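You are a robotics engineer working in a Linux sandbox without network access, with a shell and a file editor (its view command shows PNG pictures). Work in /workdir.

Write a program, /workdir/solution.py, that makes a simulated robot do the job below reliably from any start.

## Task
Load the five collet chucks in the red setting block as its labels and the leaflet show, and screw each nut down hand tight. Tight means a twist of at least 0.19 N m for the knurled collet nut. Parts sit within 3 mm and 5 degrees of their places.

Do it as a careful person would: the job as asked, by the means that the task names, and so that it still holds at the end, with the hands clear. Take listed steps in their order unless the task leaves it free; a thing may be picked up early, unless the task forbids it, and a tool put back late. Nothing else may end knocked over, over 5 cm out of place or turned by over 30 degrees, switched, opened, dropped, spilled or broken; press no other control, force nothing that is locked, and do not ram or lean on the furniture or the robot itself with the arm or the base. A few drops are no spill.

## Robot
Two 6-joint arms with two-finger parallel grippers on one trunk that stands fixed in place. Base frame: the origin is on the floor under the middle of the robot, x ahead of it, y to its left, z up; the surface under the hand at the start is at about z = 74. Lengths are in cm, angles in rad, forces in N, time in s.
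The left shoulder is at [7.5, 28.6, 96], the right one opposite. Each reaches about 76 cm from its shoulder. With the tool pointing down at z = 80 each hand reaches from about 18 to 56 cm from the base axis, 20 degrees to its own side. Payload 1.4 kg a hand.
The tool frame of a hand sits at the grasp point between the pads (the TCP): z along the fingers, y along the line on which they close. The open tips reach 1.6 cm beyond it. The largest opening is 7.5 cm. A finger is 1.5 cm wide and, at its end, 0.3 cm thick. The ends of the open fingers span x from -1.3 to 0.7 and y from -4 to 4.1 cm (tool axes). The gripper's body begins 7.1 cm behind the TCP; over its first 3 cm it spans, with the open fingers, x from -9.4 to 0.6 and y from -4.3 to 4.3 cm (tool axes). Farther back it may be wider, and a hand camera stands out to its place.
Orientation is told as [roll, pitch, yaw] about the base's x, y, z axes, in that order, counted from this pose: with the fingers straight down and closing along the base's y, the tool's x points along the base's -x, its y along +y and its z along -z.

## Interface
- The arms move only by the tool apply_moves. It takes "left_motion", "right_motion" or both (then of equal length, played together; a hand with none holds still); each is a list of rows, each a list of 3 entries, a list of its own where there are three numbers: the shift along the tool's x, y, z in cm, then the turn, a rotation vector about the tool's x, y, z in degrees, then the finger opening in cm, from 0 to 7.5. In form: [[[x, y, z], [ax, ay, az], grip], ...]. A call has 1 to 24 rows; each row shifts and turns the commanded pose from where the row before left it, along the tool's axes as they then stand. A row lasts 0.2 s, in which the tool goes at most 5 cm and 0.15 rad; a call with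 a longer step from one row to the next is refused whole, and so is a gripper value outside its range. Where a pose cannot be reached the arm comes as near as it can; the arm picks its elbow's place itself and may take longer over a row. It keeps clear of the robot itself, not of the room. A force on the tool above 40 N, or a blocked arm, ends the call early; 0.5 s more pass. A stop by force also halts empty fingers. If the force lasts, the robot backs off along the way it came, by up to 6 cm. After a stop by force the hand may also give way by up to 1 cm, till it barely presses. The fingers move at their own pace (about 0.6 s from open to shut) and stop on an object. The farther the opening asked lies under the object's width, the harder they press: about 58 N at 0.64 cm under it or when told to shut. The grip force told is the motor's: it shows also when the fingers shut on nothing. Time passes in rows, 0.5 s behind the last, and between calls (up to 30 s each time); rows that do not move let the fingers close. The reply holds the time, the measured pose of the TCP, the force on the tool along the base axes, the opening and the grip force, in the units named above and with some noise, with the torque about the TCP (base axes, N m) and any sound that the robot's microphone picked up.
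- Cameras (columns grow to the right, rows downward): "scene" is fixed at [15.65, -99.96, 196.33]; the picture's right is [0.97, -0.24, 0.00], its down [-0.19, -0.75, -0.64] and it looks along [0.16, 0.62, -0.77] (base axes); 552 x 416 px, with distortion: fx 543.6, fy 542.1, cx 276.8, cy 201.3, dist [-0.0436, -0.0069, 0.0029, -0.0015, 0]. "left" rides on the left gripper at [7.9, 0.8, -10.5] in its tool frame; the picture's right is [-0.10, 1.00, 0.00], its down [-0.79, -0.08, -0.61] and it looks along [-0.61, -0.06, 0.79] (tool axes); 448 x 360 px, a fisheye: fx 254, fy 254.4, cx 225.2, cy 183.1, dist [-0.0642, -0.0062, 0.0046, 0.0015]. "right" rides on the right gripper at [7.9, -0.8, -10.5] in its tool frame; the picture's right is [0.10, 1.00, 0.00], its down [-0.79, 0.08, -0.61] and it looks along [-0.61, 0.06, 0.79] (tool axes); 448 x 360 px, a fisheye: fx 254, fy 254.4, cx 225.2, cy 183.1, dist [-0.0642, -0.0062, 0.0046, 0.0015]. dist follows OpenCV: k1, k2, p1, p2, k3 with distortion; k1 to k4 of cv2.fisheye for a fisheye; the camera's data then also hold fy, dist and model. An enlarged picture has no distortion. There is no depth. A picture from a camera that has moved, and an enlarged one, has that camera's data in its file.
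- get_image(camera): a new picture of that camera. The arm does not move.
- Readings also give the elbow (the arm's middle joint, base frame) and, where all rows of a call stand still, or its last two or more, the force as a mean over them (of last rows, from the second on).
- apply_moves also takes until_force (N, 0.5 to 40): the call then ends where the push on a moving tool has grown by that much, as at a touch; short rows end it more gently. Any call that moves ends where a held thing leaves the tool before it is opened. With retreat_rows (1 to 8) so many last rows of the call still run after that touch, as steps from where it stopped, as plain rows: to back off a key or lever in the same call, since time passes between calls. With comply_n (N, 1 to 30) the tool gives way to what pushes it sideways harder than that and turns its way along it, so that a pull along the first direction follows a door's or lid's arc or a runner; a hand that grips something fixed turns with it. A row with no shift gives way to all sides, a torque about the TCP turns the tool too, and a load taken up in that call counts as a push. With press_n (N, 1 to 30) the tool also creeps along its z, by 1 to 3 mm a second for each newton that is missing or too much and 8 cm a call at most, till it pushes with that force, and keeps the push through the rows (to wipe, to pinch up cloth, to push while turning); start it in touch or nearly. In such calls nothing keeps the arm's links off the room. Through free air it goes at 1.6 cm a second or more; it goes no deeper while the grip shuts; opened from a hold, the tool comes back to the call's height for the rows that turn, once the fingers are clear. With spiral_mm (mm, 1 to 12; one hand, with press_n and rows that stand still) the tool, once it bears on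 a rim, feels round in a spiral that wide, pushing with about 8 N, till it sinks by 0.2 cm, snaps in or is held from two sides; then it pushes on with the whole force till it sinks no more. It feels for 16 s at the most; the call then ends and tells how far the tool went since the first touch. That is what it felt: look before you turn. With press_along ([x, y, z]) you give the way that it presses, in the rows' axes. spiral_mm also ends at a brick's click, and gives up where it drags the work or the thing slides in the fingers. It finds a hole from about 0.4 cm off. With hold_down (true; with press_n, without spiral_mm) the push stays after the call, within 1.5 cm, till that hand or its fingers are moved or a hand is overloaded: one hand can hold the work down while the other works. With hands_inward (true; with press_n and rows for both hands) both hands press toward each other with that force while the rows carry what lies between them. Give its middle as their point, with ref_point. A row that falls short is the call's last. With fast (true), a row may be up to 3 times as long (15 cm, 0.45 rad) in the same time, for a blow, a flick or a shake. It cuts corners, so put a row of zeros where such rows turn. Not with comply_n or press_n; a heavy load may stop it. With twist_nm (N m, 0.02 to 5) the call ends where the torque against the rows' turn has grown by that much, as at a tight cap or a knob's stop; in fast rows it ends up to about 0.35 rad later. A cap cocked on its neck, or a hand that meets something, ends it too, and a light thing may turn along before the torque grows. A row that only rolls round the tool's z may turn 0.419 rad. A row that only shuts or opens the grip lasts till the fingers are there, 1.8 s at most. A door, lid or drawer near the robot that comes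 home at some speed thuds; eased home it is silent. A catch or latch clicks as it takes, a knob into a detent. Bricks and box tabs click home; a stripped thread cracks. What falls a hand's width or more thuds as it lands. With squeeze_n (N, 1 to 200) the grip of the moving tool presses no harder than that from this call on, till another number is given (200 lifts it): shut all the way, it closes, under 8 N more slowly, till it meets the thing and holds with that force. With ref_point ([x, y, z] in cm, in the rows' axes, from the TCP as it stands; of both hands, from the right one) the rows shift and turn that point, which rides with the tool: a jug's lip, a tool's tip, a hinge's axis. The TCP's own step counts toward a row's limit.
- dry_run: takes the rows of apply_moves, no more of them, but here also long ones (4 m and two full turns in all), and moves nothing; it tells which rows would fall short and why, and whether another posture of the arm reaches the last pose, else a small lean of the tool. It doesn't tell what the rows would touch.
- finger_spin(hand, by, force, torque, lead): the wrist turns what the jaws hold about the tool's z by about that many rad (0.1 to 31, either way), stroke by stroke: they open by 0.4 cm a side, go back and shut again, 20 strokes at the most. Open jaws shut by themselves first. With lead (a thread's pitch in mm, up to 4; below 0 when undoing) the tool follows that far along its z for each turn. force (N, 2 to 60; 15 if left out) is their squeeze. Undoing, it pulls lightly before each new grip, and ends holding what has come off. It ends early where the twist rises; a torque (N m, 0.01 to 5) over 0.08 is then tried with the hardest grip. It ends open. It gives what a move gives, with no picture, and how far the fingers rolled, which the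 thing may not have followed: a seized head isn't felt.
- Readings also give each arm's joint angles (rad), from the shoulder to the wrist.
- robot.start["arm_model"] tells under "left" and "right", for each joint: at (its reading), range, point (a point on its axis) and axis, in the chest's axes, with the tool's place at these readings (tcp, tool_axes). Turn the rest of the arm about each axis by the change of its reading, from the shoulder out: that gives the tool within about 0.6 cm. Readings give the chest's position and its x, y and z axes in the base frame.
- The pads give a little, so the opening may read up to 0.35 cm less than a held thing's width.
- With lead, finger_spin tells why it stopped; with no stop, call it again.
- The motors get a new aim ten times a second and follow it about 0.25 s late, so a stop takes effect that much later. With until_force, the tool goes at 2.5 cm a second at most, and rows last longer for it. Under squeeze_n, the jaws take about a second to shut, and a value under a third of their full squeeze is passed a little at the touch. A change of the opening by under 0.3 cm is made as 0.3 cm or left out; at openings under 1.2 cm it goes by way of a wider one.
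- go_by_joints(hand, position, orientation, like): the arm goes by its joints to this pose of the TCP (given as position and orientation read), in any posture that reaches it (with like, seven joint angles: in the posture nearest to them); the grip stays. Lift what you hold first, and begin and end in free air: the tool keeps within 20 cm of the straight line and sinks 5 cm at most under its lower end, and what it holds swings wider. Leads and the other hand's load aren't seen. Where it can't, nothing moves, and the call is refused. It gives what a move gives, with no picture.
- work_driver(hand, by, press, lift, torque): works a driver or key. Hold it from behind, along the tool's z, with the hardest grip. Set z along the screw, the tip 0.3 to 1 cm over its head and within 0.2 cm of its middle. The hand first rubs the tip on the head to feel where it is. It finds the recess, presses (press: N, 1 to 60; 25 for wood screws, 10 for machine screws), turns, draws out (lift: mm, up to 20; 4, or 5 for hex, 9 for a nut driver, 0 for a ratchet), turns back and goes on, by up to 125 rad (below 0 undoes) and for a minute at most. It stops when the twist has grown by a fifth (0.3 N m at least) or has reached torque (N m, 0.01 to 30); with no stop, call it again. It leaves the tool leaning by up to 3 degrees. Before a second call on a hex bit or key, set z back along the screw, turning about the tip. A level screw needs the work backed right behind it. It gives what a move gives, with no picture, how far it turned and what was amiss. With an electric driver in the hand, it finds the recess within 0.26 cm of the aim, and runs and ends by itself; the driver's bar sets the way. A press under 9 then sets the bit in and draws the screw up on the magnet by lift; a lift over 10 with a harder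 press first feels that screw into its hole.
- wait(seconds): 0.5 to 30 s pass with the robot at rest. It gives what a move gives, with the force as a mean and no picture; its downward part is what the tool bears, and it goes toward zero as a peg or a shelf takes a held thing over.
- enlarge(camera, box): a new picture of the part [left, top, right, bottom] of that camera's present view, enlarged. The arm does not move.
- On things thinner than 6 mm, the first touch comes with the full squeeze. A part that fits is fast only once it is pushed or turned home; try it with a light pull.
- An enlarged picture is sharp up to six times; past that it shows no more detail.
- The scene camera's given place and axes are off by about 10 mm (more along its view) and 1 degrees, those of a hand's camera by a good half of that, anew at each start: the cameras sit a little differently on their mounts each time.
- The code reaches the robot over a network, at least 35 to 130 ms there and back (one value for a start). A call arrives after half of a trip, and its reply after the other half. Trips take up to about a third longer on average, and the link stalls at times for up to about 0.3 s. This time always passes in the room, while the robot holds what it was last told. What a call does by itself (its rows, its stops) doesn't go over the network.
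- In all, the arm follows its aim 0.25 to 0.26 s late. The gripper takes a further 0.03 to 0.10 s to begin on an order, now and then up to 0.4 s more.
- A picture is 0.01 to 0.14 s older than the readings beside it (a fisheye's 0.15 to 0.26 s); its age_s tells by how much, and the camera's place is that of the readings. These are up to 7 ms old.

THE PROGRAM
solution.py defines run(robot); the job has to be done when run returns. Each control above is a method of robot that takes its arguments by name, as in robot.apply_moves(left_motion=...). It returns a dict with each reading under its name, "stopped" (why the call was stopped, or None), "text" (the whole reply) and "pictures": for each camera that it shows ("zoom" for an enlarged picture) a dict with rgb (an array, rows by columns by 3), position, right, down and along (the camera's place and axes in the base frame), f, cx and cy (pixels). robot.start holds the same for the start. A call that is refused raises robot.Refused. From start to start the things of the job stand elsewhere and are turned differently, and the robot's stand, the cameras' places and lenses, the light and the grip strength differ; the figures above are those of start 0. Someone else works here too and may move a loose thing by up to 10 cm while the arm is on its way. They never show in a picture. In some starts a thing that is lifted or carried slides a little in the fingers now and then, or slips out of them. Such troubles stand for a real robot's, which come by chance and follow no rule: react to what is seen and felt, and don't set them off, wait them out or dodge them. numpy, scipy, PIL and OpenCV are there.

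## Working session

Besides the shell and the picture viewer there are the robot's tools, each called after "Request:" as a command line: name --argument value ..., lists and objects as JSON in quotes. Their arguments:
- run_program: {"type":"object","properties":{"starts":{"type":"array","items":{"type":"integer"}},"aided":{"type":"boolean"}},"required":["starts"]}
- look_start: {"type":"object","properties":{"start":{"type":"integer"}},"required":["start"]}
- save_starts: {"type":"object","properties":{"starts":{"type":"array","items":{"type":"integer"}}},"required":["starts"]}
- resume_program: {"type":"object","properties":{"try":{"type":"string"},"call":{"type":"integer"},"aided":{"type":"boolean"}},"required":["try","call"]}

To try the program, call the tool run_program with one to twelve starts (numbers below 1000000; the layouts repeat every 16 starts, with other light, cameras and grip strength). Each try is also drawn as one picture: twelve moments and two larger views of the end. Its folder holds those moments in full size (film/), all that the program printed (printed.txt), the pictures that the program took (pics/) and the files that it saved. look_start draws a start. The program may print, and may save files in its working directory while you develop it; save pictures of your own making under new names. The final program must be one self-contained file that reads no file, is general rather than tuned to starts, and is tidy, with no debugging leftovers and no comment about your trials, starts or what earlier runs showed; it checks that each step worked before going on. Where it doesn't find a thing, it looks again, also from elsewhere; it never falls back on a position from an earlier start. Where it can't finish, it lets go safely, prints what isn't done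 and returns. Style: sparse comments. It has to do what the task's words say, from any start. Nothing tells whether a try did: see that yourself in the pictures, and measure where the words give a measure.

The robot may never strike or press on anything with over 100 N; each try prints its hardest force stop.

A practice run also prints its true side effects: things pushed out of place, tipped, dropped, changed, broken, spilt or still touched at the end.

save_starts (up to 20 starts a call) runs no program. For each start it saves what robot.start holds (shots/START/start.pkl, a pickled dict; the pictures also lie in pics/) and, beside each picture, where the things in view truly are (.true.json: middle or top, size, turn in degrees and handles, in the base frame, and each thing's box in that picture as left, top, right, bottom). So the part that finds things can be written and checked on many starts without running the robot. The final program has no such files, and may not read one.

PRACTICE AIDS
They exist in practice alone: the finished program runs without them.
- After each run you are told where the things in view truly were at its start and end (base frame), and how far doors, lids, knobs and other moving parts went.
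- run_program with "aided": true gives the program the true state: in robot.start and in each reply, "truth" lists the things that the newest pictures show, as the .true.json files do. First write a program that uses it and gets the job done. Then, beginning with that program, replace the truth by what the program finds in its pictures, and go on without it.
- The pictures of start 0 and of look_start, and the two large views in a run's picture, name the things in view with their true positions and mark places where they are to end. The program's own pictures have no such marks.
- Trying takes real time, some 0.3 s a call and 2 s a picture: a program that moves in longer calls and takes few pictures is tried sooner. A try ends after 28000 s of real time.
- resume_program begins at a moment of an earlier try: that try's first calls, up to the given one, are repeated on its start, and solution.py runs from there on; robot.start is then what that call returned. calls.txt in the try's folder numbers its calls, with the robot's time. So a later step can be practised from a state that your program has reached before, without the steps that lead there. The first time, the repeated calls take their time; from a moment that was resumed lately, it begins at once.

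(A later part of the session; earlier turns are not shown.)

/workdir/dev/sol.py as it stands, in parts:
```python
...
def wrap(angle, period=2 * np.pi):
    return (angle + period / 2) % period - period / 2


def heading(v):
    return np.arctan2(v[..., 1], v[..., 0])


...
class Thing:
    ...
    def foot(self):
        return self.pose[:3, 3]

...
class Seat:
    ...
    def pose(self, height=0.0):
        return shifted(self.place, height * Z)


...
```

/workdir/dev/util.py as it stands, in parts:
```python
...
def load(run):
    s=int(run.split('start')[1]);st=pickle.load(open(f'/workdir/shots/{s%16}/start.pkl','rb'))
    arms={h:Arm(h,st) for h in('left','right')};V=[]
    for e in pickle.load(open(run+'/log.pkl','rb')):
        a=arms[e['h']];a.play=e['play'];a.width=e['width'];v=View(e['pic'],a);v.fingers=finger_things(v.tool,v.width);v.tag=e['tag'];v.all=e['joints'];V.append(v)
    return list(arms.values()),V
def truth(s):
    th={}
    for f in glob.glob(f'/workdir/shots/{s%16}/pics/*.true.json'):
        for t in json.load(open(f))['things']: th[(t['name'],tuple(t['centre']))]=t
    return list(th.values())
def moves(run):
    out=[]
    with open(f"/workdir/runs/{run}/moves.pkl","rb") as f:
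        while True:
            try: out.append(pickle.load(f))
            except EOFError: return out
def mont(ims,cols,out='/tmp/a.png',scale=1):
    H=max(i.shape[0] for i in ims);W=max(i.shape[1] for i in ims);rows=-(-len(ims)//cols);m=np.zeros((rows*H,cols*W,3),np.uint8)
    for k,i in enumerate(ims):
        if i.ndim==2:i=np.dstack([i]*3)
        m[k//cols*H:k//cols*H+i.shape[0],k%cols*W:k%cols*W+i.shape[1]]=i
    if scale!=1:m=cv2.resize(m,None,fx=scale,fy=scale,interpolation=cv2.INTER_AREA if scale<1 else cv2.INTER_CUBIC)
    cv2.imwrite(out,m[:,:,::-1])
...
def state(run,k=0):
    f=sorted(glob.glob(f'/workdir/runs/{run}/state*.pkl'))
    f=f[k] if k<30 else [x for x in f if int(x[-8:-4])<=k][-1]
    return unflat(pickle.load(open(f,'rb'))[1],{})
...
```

```bash
cd /workdir/dev; cat src/20_view.py src/35_fit.py src/24_parts.py
```

```text
# ---------------------------------------------------------------- pictures

def camera_pose(picture):
    u, _, vt = np.linalg.svd(np.array([picture["right"], picture["down"], picture["along"]], float).T)
    return frame(u @ vt, picture["position"])


def tinted(rgb, gains):
    return np.ascontiguousarray(np.clip(np.rint(rgb * gains), 0, 255), np.uint8)


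class View:
    """An enlarged picture of a hand's camera, with the best known pose of that camera."""

    def __init__(self, picture, arm):
        self.rgb, self.f = tinted(picture["rgb"], arm.gains), float(picture["f"])
        self.centre = np.array([picture["cx"], picture["cy"]], float) - 0.5
        self.size = np.array(self.rgb.shape[1::-1])
        self.arm, self.width = arm, arm.width
        self.joints = arm.joints_read(camera_pose(picture) @ inverse(arm.given_mount))
        self.play = arm.play.copy()
        self.pose = arm.camera(self.joints, self.play)
        self.fingers = finger_things(arm.tool, arm.width)

    @property
    def eye(self):
        return self.pose[:3, 3]

    @property
    def tool(self):
        return self.pose @ inverse(self.arm.mount)

    def project(self, points):
        c = (points - self.eye) @ self.pose[:3, :3]
        return c[..., :2] / np.maximum(c[..., 2:], 0.5) * self.f + self.centre

    def inside(self, uv, border=2):
        return ((uv >= border) & (uv <= self.size - 1 - border)).all(-1)

    def own_rays(self, uv):
        d = (np.asarray(uv, float) - self.centre) / self.f
        return unit(np.concatenate([d, np.ones(d.shape[:-1] + (1,))], -1))

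    def rays(self, uv):
        return self.own_rays(uv) @ self.pose[:3, :3].T


def sample(image, uv):
    flat = np.ascontiguousarray(uv, np.float32).reshape(-1, 2)
    rows = np.resize(flat, (len(flat) // 1024 + 1, 1024, 2))
    out = cv2.remap(image, rows, None, cv2.INTER_LINEAR, borderMode=cv2.BORDER_REPLICATE)
    return out.reshape(-1, *image.shape[2:])[:len(flat)].reshape(uv.shape[:-1] + image.shape[2:])


def fisheye_pixels(lens, rays):
    r = norm(rays[..., :2]) + 1e-9
    a = np.arctan2(r, rays[..., 2])
    bent = a * (1 + sum(k * a ** (2 * i + 2) for i, k in enumerate(lens["dist"])))
    return rays[..., :2] * (bent / r)[..., None] * [lens["f"], lens["fy"]] + [lens["cx"], lens["cy"]]


# ---------------------------------------------------------------- fitting shapes to pictures

def leeway(shift, tilt=0.0, spin=0.0, axes=np.eye(3)):
    """Columns of likely shifts and turns: one standard deviation along and about each of these axes."""
    turns = np.r_[np.broadcast_to(tilt, 2), spin]
    return np.kron(np.eye(2), axes) * np.r_[np.broadcast_to(shift, 3), turns]


def moved(pose, step, centre):
    return shifted(swung(pose, turn(step[3:]), centre), step[:3])


def toned(view, step):
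    shrink = max(step, 1.0)
    image = np.float32(255 * (np.arange(256) / 255) ** 0.6)[view.rgb]
    return cv2.GaussianBlur(image, (0, 0), 0.45 * shrink + 0.25)


class Probes:
    """A thing's edge points in one picture, and how they move with its pose."""

    def __init__(self, thing, view, centre, blockers, count):
        self.view, self.scale = view, view.f / max((centre - view.eye) @ view.pose[:3, 2], 5)
        extent = min(4 * thing.shape.hull[3:].sum(), 900 / self.scale)
        points, ways = thing.edges(view.eye, max(2.5 * extent / count, 2.5 / self.scale))
        keep = view.inside(view.project(points), 4) & ((points - view.eye) @ view.pose[:3, 2] > 3)
        keep[keep] = ~hidden(points[keep], view.eye, [b for b in blockers + view.fingers if b is not thing])
        self.points, self.uv = points[keep], view.project(points[keep])
        self.along = unit(view.project(self.points + 0.01 * ways[keep]) - self.uv)
        self.normal = self.along[:, ::-1] * [-1, 1]
        rate = np.stack([view.project(self.points + 0.01 * a) - self.uv for a in np.eye(3)], -1) / 0.01
        self.rate = np.concatenate([rate, -rate @ skew(self.points - centre)], -1)

    def strength(self, steps, blur):
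        """Mean contrast across the edges, for each of many changes of the pose."""
        image = toned(self.view, blur * self.scale)
        gx, gy = (cv2.Sobel(image, -1, *d) * max(blur * self.scale, 1.5) / 4 for d in ((1, 0), (0, 1)))
        ones = np.ones(3, np.float32)
        tensor = np.dstack([(gx * gx) @ ones, (gx * gy) @ ones, (gy * gy) @ ones])
        xx, xy, yy = np.moveaxis(sample(tensor, self.uv + np.moveaxis(self.rate @ steps.T, -1, 0)), -1, 0)
        nx, ny = np.float32(self.normal.T)
        square = np.maximum(nx * nx * xx + 2 * nx * ny * xy + ny * ny * yy, 0)
        contrast = np.maximum(np.sqrt(square) - 1.5 * np.sqrt(abs(xx + yy - square)), 0)
        return (contrast / (contrast + 14)).sum(1)

    def peaks(self, reach):
        """Offsets (pixels) and weights of the edges found across each point."""
        step = max(reach * self.scale / 12, 0.7)
        half = max(int(reach * self.scale / step), 3) + 2
        grid = (np.arange(-half, half + 1)[:, None, None] * self.normal[:, None, None]
                + np.array([-1.4, 0, 1.4])[:, None] * self.along[:, None, None])
        colour = sample(toned(self.view, step), self.uv[:, None, None] + step * grid).mean(2)
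        slope = norm(colour[:, 2:] - colour[:, :-2])
        before, here, after = slope[:, :-2], slope[:, 1:-1], slope[:, 2:]
        offsets = np.arange(2 - half, half - 1) + np.clip(0.5 * (after - before) / (2 * here - before - after + 1e-6), -1, 1)
        sharp = np.maximum(here - 0.6 * ndimage.uniform_filter1d(slope, 9)[:, 1:-1] - 0.6, 0)
        weights = ((here > before) & (here >= after)) * sharp / (sharp + 5)
        best = np.argsort(-weights, axis=1)[:, :4]
        return step * np.take_along_axis(offsets, best, 1), np.take_along_axis(weights, best, 1), step


def fit(thing, views, free, reach=0.5, slack=0.0, blockers=(), centre=None, count=220):
    """Moves a thing, as far as free allows, until its edges meet those in the pictures.

    With slack, each camera may shift by about that much too. Gives the share of the edges that were met.
    """
    blockers, free = list(blockers), free[:, norm(free.T) > 0]
    local = carry(inverse(thing.pose), [thing.middle if centre is None else centre])[0]
    k = free.shape[1]
    state, met = np.zeros(k + 2 * len(views)), 0.0

    def shift(step):
        state[:] += step
        thing.pose = moved(thing.pose, free @ step[:k], thing.point(*local))
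        for view, by in zip(views, step[k:].reshape(-1, 2)):
            view.pose = shifted(view.pose, -slack * view.pose[:3, :2] @ by)

    def probes():
        return [Probes(thing, view, thing.point(*local), blockers, count) for view in views]

    if reach > 0.35 and k:
        seen = [p for p in probes() if len(p.uv)]
        tries = np.random.default_rng(0).normal(size=(700, k))
        best = np.zeros(k)
        for wide, blur in ((1.0, reach / 5), (0.3, reach / 9)):
            options = best + wide * np.vstack([np.zeros(k), tries[:int(700 * wide)]])
            score = sum(p.strength(options @ free.T, blur) for p in seen) / (sum(len(p.uv) for p in seen) + 1)
            best = options[np.argmax(score - 0.004 * (options ** 2).sum(1))]
        shift(np.r_[best, np.zeros(2 * len(views))])
    for near in [r for r in (0.45, 0.22) if r < 1.5 * reach] + [0.1]:
        rows, found, weights, fine = [], [], [], []
        for i, p in enumerate(probes()):
            if len(p.uv):
                offsets, strong, step = p.peaks(near)
                row = np.zeros((len(p.uv), len(state)))
                row[:, :k] = np.einsum("ni,nij->nj", p.normal, p.rate) @ free / p.scale
                row[:, k + 2 * i:k + 2 * i + 2] = p.normal * slack
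                rows.append(row), found.append(offsets / p.scale), weights.append(strong)
                fine.append(np.full((len(row), 1), max(0.8 * step / p.scale, 0.018)))
        if not rows:
            return 0.0
        rows, found, weights, fine = map(np.vstack, (rows, found, weights, fine))
        step = np.zeros(len(state))
        for wide in near * np.geomspace(0.5, 0.08, 9):
            sigma = np.maximum(wide, fine)
            likely = weights * np.exp(-0.5 * ((found - (rows @ step)[:, None]) / sigma) ** 2)
            share = likely / (likely.sum(1, keepdims=True) + 0.12) / (3 * sigma ** 2)
            step = np.linalg.solve((rows * share.sum(1)[:, None]).T @ rows + np.eye(len(state)),
                                   rows.T @ (share * found).sum(1) - state)
        met = np.minimum(likely.max(1) / 0.35, 1).sum() / max(len(rows), 25)
        shift(step)
    return float(met)


# ---------------------------------------------------------------- the things of the job

BENCH = 74.0
SIZES = (6, 8, 9, 10, 12)
SIGNS = list(itertools.product((-1, 1), repeat=2))

CHUCK = Shape(
    [(0, 0.3), (0.2, 0.55), (0.55, 0.55), (0.7, 0.35), (1.85, 0.35), (1.85, 0.82), (2.25, 0.82), (2.25, 0.89), (7.1, 1.6),
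     (7.1, 2.3), (7.9, 2.3), (8.13, 1.9), (8.4, 1.9), (8.62, 2.3), (9.1, 2.3), (9.1, 1.33), (11.3, 1.33), (11.3, 1.38),
     (12.4, 1.38), (12.53, 1.25), (12.53, 1.1), (12.42, 1.0), (9.8, 1.0)],
    rims=[(0.1, 0.45), (1.85, 0.82), (2.25, 0.89), (7.1, 1.6), (7.12, 2.3), (9.04, 2.3), (10.3, 1.33), (12.42, 1.0), (12.42, 1.38)])
NUT = Shape([(0, 1.75), (1.98, 1.75), (2.22, 1.54), (2.22, 0.82), (1.85, 0.82), (1.85, 1.42), (0, 1.42), (0, 1.75)],
            rims=[(0.05, 1.75), (0, 1.42), (1.98, 1.75), (2.22, 1.54), (2.22, 0.82)])


def collet_shape(bore):
    return Shape([(0, 0.8), (0.2, 0.975), (3.35, 0.975), (3.35, 0.77), (3.66, 0.77), (3.66, bore + 0.08), (3.57, bore), (0, bore), (0, 0.8)],
                 rims=[(0, bore), (0, 0.8), (0.2, 0.975), (2.41, 0.975), (3.27, 0.975), (3.35, 0.77), (3.65, 0.77), (3.57, bore)])


def cutter_shape(radius, shank, length, point):
    return Shape([(0, radius - 0.06), (0.06, radius), (shank, radius), (length - point, radius), (length, 0.01)],
                 rims=[(0.04, radius), (shank, radius), (length - point / 2, radius * (0.5 if point else 0.85))],
                 flanks=[((0.1, radius), (shank, radius)), ((shank, radius * 0.93), (length - point, radius * 0.93))])


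COLLETS = {size: collet_shape(size / 20 + 0.025) for size in SIZES}
CUTTERS = {6: cutter_shape(0.3, 4.16, 9.3, 0.2), 8: cutter_shape(0.4, 4.4, 7.2, 0), 9: cutter_shape(0.45, 6.5, 10.5, 0),
           10: cutter_shape(0.5, 5.2, 8.0, 0.5), 12: cutter_shape(0.6, 5.0, 8.3, 0)}

POCKETS = [(0, y) for y in (12.8, 6.4, 0, -6.4, -12.8)]
KEYS = [(s * 2.35, y) for _, y in POCKETS for s in (-1, 1)]
BLOCK = Shape(
    boxes=[span(3.2, 16.5, (3.65, 7.65)), span(2.9, 16.4, (0.8, 3.65)), span(4, 19.4, (0, 0.8))]
    + [span(0.6, 0.75, (7.65, 8.5)) + [x, y, 0, 0, 0, 0] for x, y in KEYS]
    + [span(0.6, 0.6, (0.8, 1.4)) + [s * 2.4, t * 18.2, 0, 0, 0, 0] for s, t in SIGNS],
    rims=[(7.65, 1.62, x, y) for x, y in POCKETS],
    lines=rectangle(3.2, 16.5, 7.62, trim=0.4) + rectangle(4, 19.4, 0.8, trim=0.2) + [((-3.2, -16, 7.4), (-3.2, 16, 7.4))]
    + [line for key in KEYS for line in rectangle(0.6, 0.65, 8.5, key, 0.1)])
RACK_HOLES = [(-3.5, -7), (-3.5, 0), (-3.5, 7), (3.5, -3.5), (3.5, 3.5)]
RACK = Shape(boxes=[span(7, 10.8, (0, 7.8))], rims=[(7.8, 1.65, x, y) for x, y in RACK_HOLES], lines=rectangle(7, 10.8, 7.8, trim=0.4))
STAND_HOLES = [(0, y) for y in (8, 4, 0, -4, -8)]
STAND = Shape(boxes=[span(2, 10, (0, 2.6))], lines=rectangle(2, 10, 2.6, trim=0.4) + rectangle(2, 10, 0.1, trim=0.4))
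PEGS = [(0, y) for y in (9.2, 4.6, 0, -4.6, -9.2)]
STRIP = Shape(boxes=[span(2.2, 11.5, (0, 0.8))] + [span(0.2, 0.2, (0.8, 2.1)) + [x, y, 0, 0, 0, 0] for x, y in PEGS],
              lines=rectangle(2.2, 11.5, 0.8, trim=0.3))
LEAFLET = Shape(boxes=[span((0, 3), 23, (-1, 32))])
FIXTURES = {"block": BLOCK, "rack": RACK, "stand": STAND, "strip": STRIP}
KINDS = ("chuck", "collet", "cutter", "nut")


def new_part(kind, size, pose):
    shape = {"chuck": CHUCK, "nut": NUT}.get(kind) or {"collet": COLLETS, "cutter": CUTTERS}[kind][size]
    return Thing(kind, shape, pose, size)
```

```bash
cd /workdir/dev; cat > q.py <<'E'
from util import *
run='023_start79'
fs=sorted(glob.glob(f'/workdir/runs/{run}/pics/*_zoom.json'))
M=moves(run);ims=[cv2.imread(f'/workdir/runs/{run}/pics/000_{h}.png')[...,::-1] for h in('left','right')]
R=[]
for f in fs[24:]:
    p=json.load(open(f));im=cv2.imread(f[:-4]+'png')[...,::-1]
    if p.get('camera',p.get('of',''))=='right' or (im.min(-1)>250).mean()>0.1: R.append(im)
print(p.keys(),len(R),len(fs))
mont(ims+R[::max(1,len(R)//22)][:22],6,scale=0.62)
E
python3 q.py; grep -n "TROUBLE\|MOVE" /workdir/runs/023_start79/log.txt | cut -c1-170
```

```text
dict_keys(['position', 'right', 'down', 'along', 'f', 'cx', 'cy', 'age_s']) 99 263
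35:[88 t171 r399 c50] MOVE chuck@[35.1 45.3 75.9] left 1.64 to 9 [57.14  0.05 74.75] 8.44 60.00
59:[151 t288 r606 c68] MOVE chuck@[38.7 -0.6 76.1] left 1.86 to 6 [57.1  12.85 74.75] 7.79 80.00
85:[236 t445 r828 c72] MOVE chuck@[58.6 27.  75.8] left 2.06 to 10 [57.17 -6.35 74.75] 8.44 60.00
106:[281 t515 r920 c78] MOVE chuck@[50.4 11.4 76.1] right 2.17 to 12 [ 57.19 -12.75  74.75] 11.08 40.00
130:[348 t633 r1102 c81] MOVE chuck@[41.5 14.7 76.1] left 3.15 to None [26.7  34.05 76.3 ] 7.75 90.00
174:[471 t843 r1462 c99] TROUBLE a chuck is not to be found
209:[570 t1015 r1795 c114] TROUBLE a chuck is not to be found
244:[664 t1165 r2029 c127] TROUBLE a chuck is not to be found
```

View /tmp/a.png

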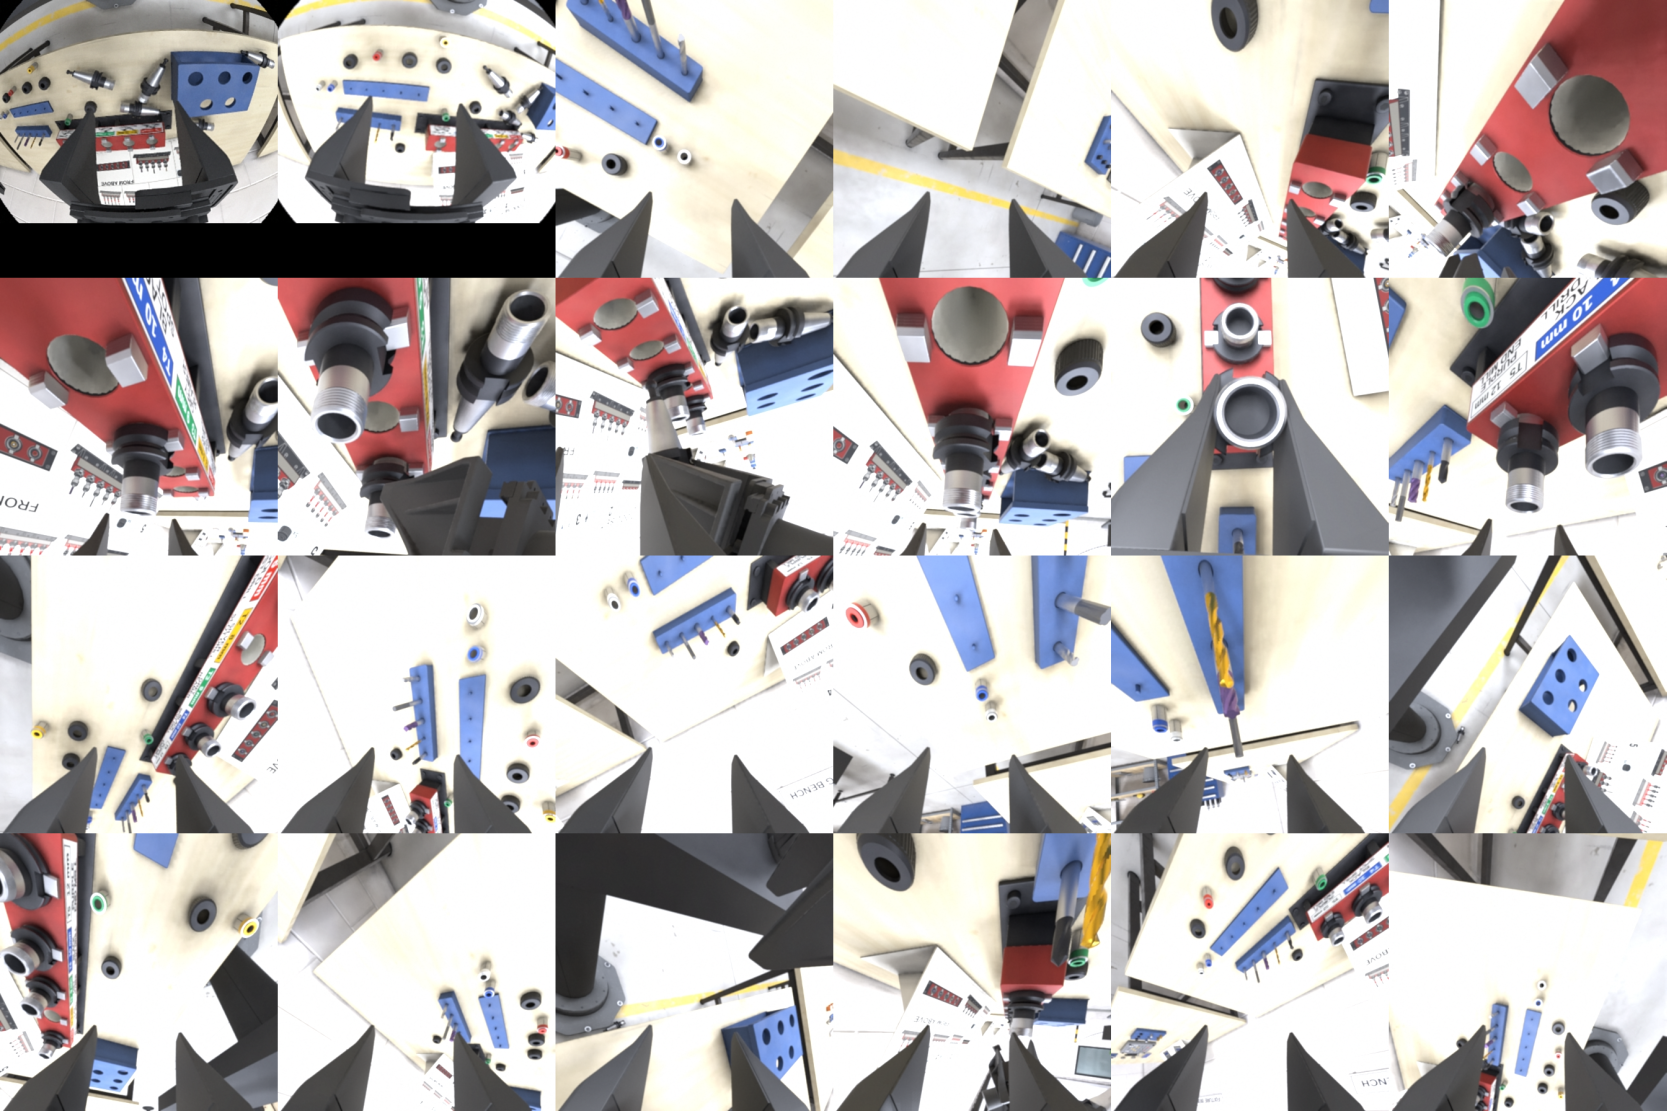

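```bash
cd /workdir/dev; cat > q.py <<'E'
from util import *
run='023_start79'
s=state(run)
for t in s['things']: print(t.kind,t.size,t.foot,np.degrees(heading(t.pose[:3,0])).round(),round(t.rating,2))
print([a.gains for a in s['arms']],s['bench'])
for t in truth(79): print(t['name'],t['centre'],t.get('yaw'),t.get('tilt'))
E
python3 q.py
```

```text
block 0 [57.14  0.05 74.  ] 0.0 0.71
rack 0 [42.14 30.18 74.  ] 0.0 0.91
stand 0 [49.9  30.03 74.  ] -1.0 0.46
strip 0 [ 46.63 -29.17  74.  ] 0.0 0.89
leaflet 0 [66.98 10.72 74.  ] 8.0 0.0
chuck 0 [34.33 39.24 74.43] 82.0 0.79
chuck 0 [36.17 17.98 76.03] -30.0 0.77
chuck 0 [58.07 20.94 74.44] 85.0 0.76
chuck 0 [35.69 -6.08 76.08] 62.0 0.76
chuck 0 [52.22 17.4  76.05] -107.0 0.72
nut 0 [48.58 -3.59 73.94] -0.0 0.85
nut 0 [ 37.96 -15.45  73.98] -0.0 0.82
nut 0 [ 37.74 -23.34  73.97] 0.0 0.79
nut 0 [ 38.91 -37.68  74.01] 0.0 0.66
nut 0 [ 68.63 -23.58  74.03] -0.0 0.59
collet 9 [ 51.49 -12.06  74.05] 0.0 0.65
collet 6 [ 36.77 -30.45  74.01] -0.0 0.61
collet 8 [ 31.87 -16.66  73.96] 0.0 0.56
cutter 9 [ 55.32 -23.95  74.5 ] 86.0 0.58
cutter 10 [ 54.55 -43.91  74.54] 86.0 0.52
cutter 8 [ 44.83 -33.71  75.04] -90.0 0.48
collet 12 [ 45.57 -17.84  75.79] -57.0 0.54
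[array([1.05, 1.  , 0.98]), array([1.09, 1.  , 0.87])] [[ -0.   -1.  -71.4]
 [  1.   -0.  -83.9]
 [ -1.    0.   19.1]
 [ -0.    1.  -65.7]]
collet chuck [57.5, 26.9, 75.9] 176.0 77
red collet [35.6, -30.3, 75.8] 48.0 0
gold twist drill [55.4, -29.8, 79.0] -93.0 0
collet chuck [34.3, 45.0, 76.0] 153.0 76
yellow collet [30.8, -16.5, 75.8] 138.0 0
silver slot drill [54.9, -41.8, 78.0] -93.0 0
collet chuck [37.7, -0.5, 76.2] 151.0 90
green collet [50.4, -12.0, 75.8] 147.0 0
grey reamer [55.1, -37.8, 79.6] -93.0 0
collet chuck [40.5, 14.6, 76.2] 58.0 90
blue collet [44.5, -43.3, 75.8] -15.0 0
black spot drill [55.6, -25.8, 78.4] -93.0 0
collet chuck [49.3, 11.3, 76.2] -17.0 90
white collet [44.6, -47.6, 75.8] 165.0 0
purple end mill [55.2, -33.8, 78.5] -93.0 0
knurled collet nut [36.9, -15.4, 75.1] -84.0 0
```

```bash
cd /workdir/dev; cat > q.py <<'E'
from util import *
for run in sorted(glob.glob('/workdir/runs/02[0-3]*')):
    run=os.path.basename(run)
    try: s=state(run)
    except Exception as e: continue
    b=s['things'][0];B=s['bench']
    o={}
    for l in B:
        k=('near' if l[0]<-.7 else 'far' if l[0]>.7 else 'left' if l[1]>.7 else 'right');o[k]=(-(l[:2]@b.foot[:2]+l[2])).round(1)
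    ang=np.degrees(wrap(heading(B[0,:2]),np.pi/2))
    print(run,int(run.split('start')[1])%16,b.foot[:2].round(1),np.degrees(heading(b.pose[:3,0])).round(1),ang.round(1),[o.get(k) for k in('near','far','left','right')],[(t.kind,round(t.rating,2)) for t in s['things'][:4]])
E
python3 q.py | sed 's/np.float64//g'
```

```text
020_start34 2 [56.5  0.7] 0.5 0.0 [(28.7), (27.4), (65.9), (65.8)] [('block', 0.76), ('rack', 0.93), ('stand', 0.94), ('strip', 0.99)]
020_start35 3 [51.3 -5.3] -0.1 0.0 [(27.7), (32.6), (65.6), (65.5)] [('block', 0.79), ('rack', 0.88), ('stand', 0.93), ('strip', 0.97)]
020_start36 4 [56.8  0.4] 0.4 0.0 [(28.7), (27.1), (66.8), (65.5)] [('block', 0.75), ('rack', 0.86), ('stand', 0.95), ('strip', 0.92)]
020_start37 5 [55.7  0.3] 0.3 0.0 [(28.2), (28.2), (66.0), (65.7)] [('block', 0.75), ('rack', 0.92), ('stand', 0.95), ('strip', 0.99)]
020_start38 6 [56.3 -4.9] 0.2 0.0 [(27.6), (27.6), (65.5), (65.3)] [('block', 0.76), ('rack', 0.93), ('stand', 0.93), ('strip', 0.98)]
020_start39 7 [55.9 -4.9] 0.1 0.0 [(28.1), (28.0), (65.8), (65.9)] [('block', 0.74), ('rack', 0.91), ('stand', 0.94), ('strip', 0.93)]
020_start40 8 [56.5  9.9] -0.1 0.0 [(27.8), (27.4), (61.8), (65.7)] [('block', 0.72), ('rack', 0.88), ('stand', 0.92), ('strip', 0.95)]
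020_start41 9 [56.  -5.1] 0.3 0.0 [(27.9), (27.9), (65.7), (66.0)] [('block', 0.73), ('rack', 0.65), ('stand', 0.96), ('strip', 0.97)]
020_start42 10 [50.7  0.1] 0.1 0.0 [(27.7), (33.2), (67.1), (65.8)] [('block', 0.78), ('rack', 0.92), ('stand', 0.95), ('strip', 0.98)]
020_start43 11 [39.8 -9.7] 0.2 0.0 [(26.7), (42.6), (65.8), (62.3)] [('block', 0.85), ('rack', 0.88), ('stand', 0.93), ('strip', 0.9)]
020_start44 12 [56.3  4.6] -0.4 0.0 [(27.9), (27.6), (66.5), (65.5)] [('block', 0.72), ('rack', 0.93), ('stand', 0.95), ('strip', 0.97)]
020_start45 13 [50.4 -0.2] 0.2 0.0 [(27.7), (33.5), (67.1), (65.8)] [('block', 0.8), ('rack', 0.86), ('stand', 0.92), ('strip', 0.98)]
022_start62 14 [55.7 -0.5] -0.1 0.0 [(27.9), (28.2), (65.3), (65.5)] [('block', 0.73), ('rack', 0.85), ('stand', 0.94), ('strip', 0.94)]
022_start63 15 [57.1  0.1] 0.1 0.0 [(28.7), (26.8), (65.6), (65.5)] [('block', 0.76), ('rack', 0.87), ('stand', 0.93), ('strip', 0.91)]
022_start64 0 [51.3 -9.9] 0.1 0.0 [(27.7), (32.6), (65.7), (62.1)] [('block', 0.79), ('rack', 0.89), ('stand', 0.92), ('strip', 0.91)]
022_start65 1 [51.3  9.6] -0.4 0.0 [(28.3), (32.6), (62.1), (65.7)] [('block', 0.79), ('rack', 0.81), ('stand', 0.92), ('strip', 0.9)]
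022_start66 2 [56.7  0.7] 0.5 0.0 [(28.9), (27.2), (66.5), (66.1)] [('block', 0.71), ('rack', 0.9), ('stand', 0.93), ('strip', 0.98)]
022_start67 3 [51.3 -5.3] -0.1 0.0 [(27.7), (32.6), (66.5), (65.8)] [('block', 0.8), ('rack', 0.91), ('stand', 0.92), ('strip', 0.97)]
022_start68 4 [56.8  0.4] 0.4 0.0 [(28.4), (27.1), (66.8), (65.8)] [('block', 0.7), ('rack', 0.82), ('stand', 0.94), ('strip', 0.94)]
022_start69 5 [55.5  0.3] 0.2 0.0 [(28.0), (28.4), (66.0), (65.4)] [('block', 0.71), ('rack', 0.89), ('stand', 0.93), ('strip', 0.97)]
022_start71 7 [56.  -4.9] 0.2 0.0 [(28.2), (27.9), (65.8), (66.2)] [('block', 0.75), ('rack', 0.91), ('stand', 0.95), ('strip', 0.92)]
022_start72 8 [56.4 10. ] -0.1 0.0 [(27.7), (27.5), (8.9), (65.8)] [('block', 0.69), ('rack', 0.89), ('stand', 0.91), ('strip', 0.94)]
022_start73 9 [55.8 -5.1] 0.1 0.0 [(28.0), (28.1), (65.7), (65.4)] [('block', 0.74), ('rack', 0.84), ('stand', 0.96), ('strip', 0.99)]
022_start75 11 [40.  -9.8] 0.1 0.0 [(26.9), (43.0), (66.2), (62.2)] [('block', 0.81), ('rack', 0.81), ('stand', 0.91), ('strip', 0.94)]
023_start68 4 [56.8  0.4] 0.5 0.0 [(28.7), (27.1), (66.2), (66.1)] [('block', 0.7), ('rack', 0.85), ('stand', 0.93), ('strip', 0.94)]
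023_start72 8 [56.4 10. ] 0.0 0.0 [(28.0), (27.5), (61.7), (65.8)] [('block', 0.71), ('rack', 0.91), ('stand', 0.92), ('strip', 0.92)]
023_start76 12 [56.5  4.7] -0.2 0.0 [(28.1), (27.4), (66.4), (65.6)] [('block', 0.73), ('rack', 0.92), ('stand', 0.95), ('strip', 0.91)]
023_start77 13 [50.3 -0.2] 0.0 0.0 [(27.6), (33.6), (65.9), (65.5)] [('block', 0.78), ('rack', 0.9), ('stand', 0.9), ('strip', 0.96)]
023_start78 14 [55.5 -0.6] -0.1 0.0 [(28.0), (28.4), (66.3), (65.4)] [('block', 0.72), ('rack', 0.83), ('stand', 0.93), ('strip', 0.95)]
023_start79 15 [57.1  0. ] 0.2 0.0 [(38.0), (26.8), (65.7), (71.4)] [('block', 0.71), ('rack', 0.91), ('stand', 0.46), ('strip', 0.89)]
023_start80 0 [51.4 -9.9] 0.1 0.0 [(27.8), (32.5), (66.3), (62.1)] [('block', 0.72), ('rack', 0.72), ('stand', 0.9), ('strip', 0.88)]
023_start81 1 [51.   9.6] -0.4 0.0 [(28.0), (32.9), (62.1), (65.4)] [('block', 0.83), ('rack', 0.89), ('stand', 0.95), ('strip', 0.92)]
023_start82 2 [56.8  0.6] 0.5 0.0 [(28.7), (27.1), (65.7), (65.7)] [('block', 0.73), ('rack', 0.87), ('stand', 0.93), ('strip', 0.94)]
023_start83 3 [51.3 -5.3] -0.0 0.0 [(27.7), (32.6), (66.5), (65.8)] [('block', 0.81), ('rack', 0.94), ('stand', 0.92), ('strip', 0.96)]
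023_start87 7 [56.2 -4.9] 0.1 0.0 [(28.7), (27.7), (66.4), (66.2)] [('block', 0.72), ('rack', 0.87), ('stand', 0.93), ('strip', 0.91)]
023_start90 10 [50.8  0.1] 0.2 0.0 [(27.8), (33.1), (65.3), (65.2)] [('block', 0.79), ('rack', 0.94), ('stand', 0.94), ('strip', 0.97)]
```

```bash
cd /workdir/dev; cat ed.py; cat src/22_shape.py | sed -n 1,147p; grep -n "WOOD\|WHITE" src/*.py | grep -v "^src/40"
```

```text
def sub(f,a,b,n=1):
    import glob
    p=glob.glob('/workdir/dev/src/'+f+'*')[0];s=open(p).read();assert s.count(a)>=1,(f,a);assert n==0 or s.count(a)==1,('many',f,a);open(p,'w').write(s.replace(a,b))
def redo(f,name,new):
    """replace a whole def (top-level or method) by name"""
    import glob,re
    p=glob.glob('/workdir/dev/src/'+f+'*')[0];s=open(p).read()
    m=re.search(r'^( *)def %s\(.*?\n(?=\n*(?:\1\S|\S|\Z))'%name,s,re.S|re.M);assert m,name
    open(p,'w').write(s[:m.start()]+new.strip('\n')+'\n'*bool(new.strip())+s[m.end():])
# ---------------------------------------------------------------- shapes

CUBE = np.array(list(itertools.product((-1, 1), repeat=3)))


def box_distance(p, box):
    x, y, z = np.moveaxis(abs(p - box[:3]) - box[3:], -1, 0)
    return np.sqrt(np.maximum(x, 0) ** 2 + np.maximum(y, 0) ** 2 + np.maximum(z, 0) ** 2) + np.minimum(np.maximum(np.maximum(x, y), z), 0)


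def span(x, y, z):
    ends = np.array([(-a, a) if np.isscalar(a) else a for a in (x, y, z)], float)
    return np.r_[ends.mean(1), np.ptp(ends, axis=1) / 2]


def loop(corners):
    return list(zip(corners, corners[1:] + corners[:1]))


def rectangle(x, y, z, middle=(0, 0), trim=0.0):
    sides = np.array(loop([(middle[0] + i * x, middle[1] + j * y, z) for i, j in ((1, 1), (-1, 1), (-1, -1), (1, -1))]))
    inward = trim * unit(sides[:, 1] - sides[:, 0])
    return list(sides + np.stack([inward, -inward], 1))


class Shape:
    """A solid made of an outline of (z, r) turned about z, and boxes; rims (z, r, x, y) and lines show as edges."""
    CELL, PAD = 0.04, 4.0

    def __init__(self, outline=(), boxes=(), rims=(), lines=(), flanks=None):
        self.outline, self.boxes = np.array(outline, float).reshape(-1, 2), list(boxes)
        self.rims = np.array([(tuple(rim) + (0, 0))[:4] for rim in rims], float).reshape(-1, 4)
        self.lines = np.array(lines, float).reshape(-1, 2, 3)
        pairs = np.stack([self.outline[:-1], self.outline[1:]], 1)
        self.flanks = pairs[pairs[:, 1, 0] - pairs[:, 0, 0] > 0.3] if flanks is None else np.array(flanks, float)
        hull = list(self.boxes)
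        if len(self.outline):
            self.length, self.radius = self.outline.max(0)
            hull.append(span(self.radius, self.radius, (0, self.length)))
            cells = np.zeros((int((self.radius + self.PAD) / self.CELL), int((self.length + 2 * self.PAD) / self.CELL)), np.uint8)
            corners = np.vstack([self.outline, self.outline[[-1, 0]] * [1, 0]]) + [self.PAD, 0]
            cv2.fillPoly(cells, [np.int32(np.round(corners / self.CELL))], 1)
            self.table = self.CELL * (ndimage.distance_transform_edt(1 - cells) - ndimage.distance_transform_edt(cells) + cells)
        hull = np.array(hull)
        self.hull = span(*np.stack([(hull[:, :3] - hull[:, 3:]).min(0), (hull[:, :3] + hull[:, 3:]).max(0)], 1))

    def distance(self, p):
        d = [box_distance(p, box) for box in self.boxes]
        if len(self.outline):
            at = np.stack([norm(p[..., :2]), p[..., 2] + self.PAD], -1) / self.CELL
            cell = np.clip(np.rint(at), 0, np.array(self.table.shape) - 1).astype(int)
            d.append(self.table[cell[..., 0], cell[..., 1]] + self.CELL * np.maximum(norm(at - cell) - 1, 0))
        return np.min(d, axis=0)

    def edges(self, eye, spacing):
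        """Points on the edges that an eye at this place sees, and the edges' directions there."""
        lines, points, ways = list(self.lines), [], []
        for (z0, r0), (z1, r1) in self.flanks:
            cosine = (r0 + (r1 - r0) / (z1 - z0) * (eye[2] - z0)) / (norm(eye[:2]) + 1e-9)
            for side in (-1, 1) if abs(cosine) < 0.8 else ():
                out = about(Z, heading(eye) + side * np.arccos(cosine))[:, 0]
                lines.append((r0 * out + z0 * Z, r1 * out + z1 * Z))
        for a, b in lines:
            count = int(norm(b - a) / spacing) + 1
            points.append(a + (np.arange(count)[:, None] + 0.5) / count * (b - a))
            ways.append(np.tile(unit(b - a), (count, 1)))
        for z, r, x, y in self.rims:
            rot = about(Z, np.linspace(0, 2 * np.pi, int(2 * np.pi * r / spacing) + 4, endpoint=False))
            points.append(rot[..., 0] * r + [x, y, z])
            ways.append(rot[..., 1])
        points, ways = np.vstack(points), np.vstack(ways)
        sight = unit(eye - points)
        steps = np.array([0.0, 0.12, 0.25, 0.45, 0.7, 1.1, 1.6, 2.3, 3.2, 4.5, 6.0])
        depth = self.distance(points[:, None] + steps[:, None] * sight[:, None])
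        seen = (depth[:, 0] < 0.12) & (depth[:, 1:].min(1) > np.minimum(depth[:, 0], 0) - 0.03)
        seen &= norm(np.cross(ways, sight)) > 0.3
        return points[seen], ways[seen]


@dataclass(eq=False)
class Thing:
    kind: str
    shape: Shape
    pose: np.ndarray
    size: int = 0
    rating: float = 0.0
    origin: object = None

    @property
    def axis(self):
        return self.pose[:3, 2]

    @property
    def middle(self):
        return self.point(*self.shape.hull[:3])

    @property
    def corners(self):
        hull = self.shape.hull
        return carry(self.pose, hull[:3] + hull[3:] * CUBE)

    @property
    def bounds(self):
        middle, half = self.middle, abs(self.pose[:3, :3]) @ self.shape.hull[3:]
        return middle - half, middle + half

    @property
    def foot(self):
        return self.pose[:3, 3]

    @property
    def upright(self):
        return self.axis[2] > 0.9

    def point(self, x, y, z):
        return self.pose[:3, :3] @ [x, y, z] + self.pose[:3, 3]

    def at(self, pose):
        return Thing(self.kind, self.shape, pose, self.size)

    def distance(self, points):
        return self.shape.distance((points - self.pose[:3, 3]) @ self.pose[:3, :3])

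    def edges(self, eye, spacing):
        points, ways = self.shape.edges((eye - self.pose[:3, 3]) @ self.pose[:3, :3], spacing)
        return carry(self.pose, points), ways @ self.pose[:3, :3].T


def hidden(points, eye, blockers):
    """Which points an eye cannot see for the things in between."""
    out = np.zeros(len(points), bool)
    for thing in blockers:
        start, end = carry(inverse(thing.pose), points), carry(inverse(thing.pose), [eye])
        hull, run = thing.shape.hull, end - start + 1e-9
        cross = (np.stack([hull[:3] - hull[3:], hull[:3] + hull[3:]])[:, None] - start) / run
        near, far = np.maximum(cross.min(0).max(1), 0.15 / norm(run)), np.minimum(cross.max(0).min(1), 1)
        todo = np.nonzero(~out & (near < far))[0]
        for _ in range(14):
            if not len(todo):
                break
            room = thing.shape.distance(start[todo] + near[todo, None] * run[todo])
            out[todo[room < 0.02]] = True
            near[todo] += np.maximum(room, 0.12) / norm(run[todo])
            todo = todo[(room >= 0.02) & (near[todo] < far[todo])]
    return out
```

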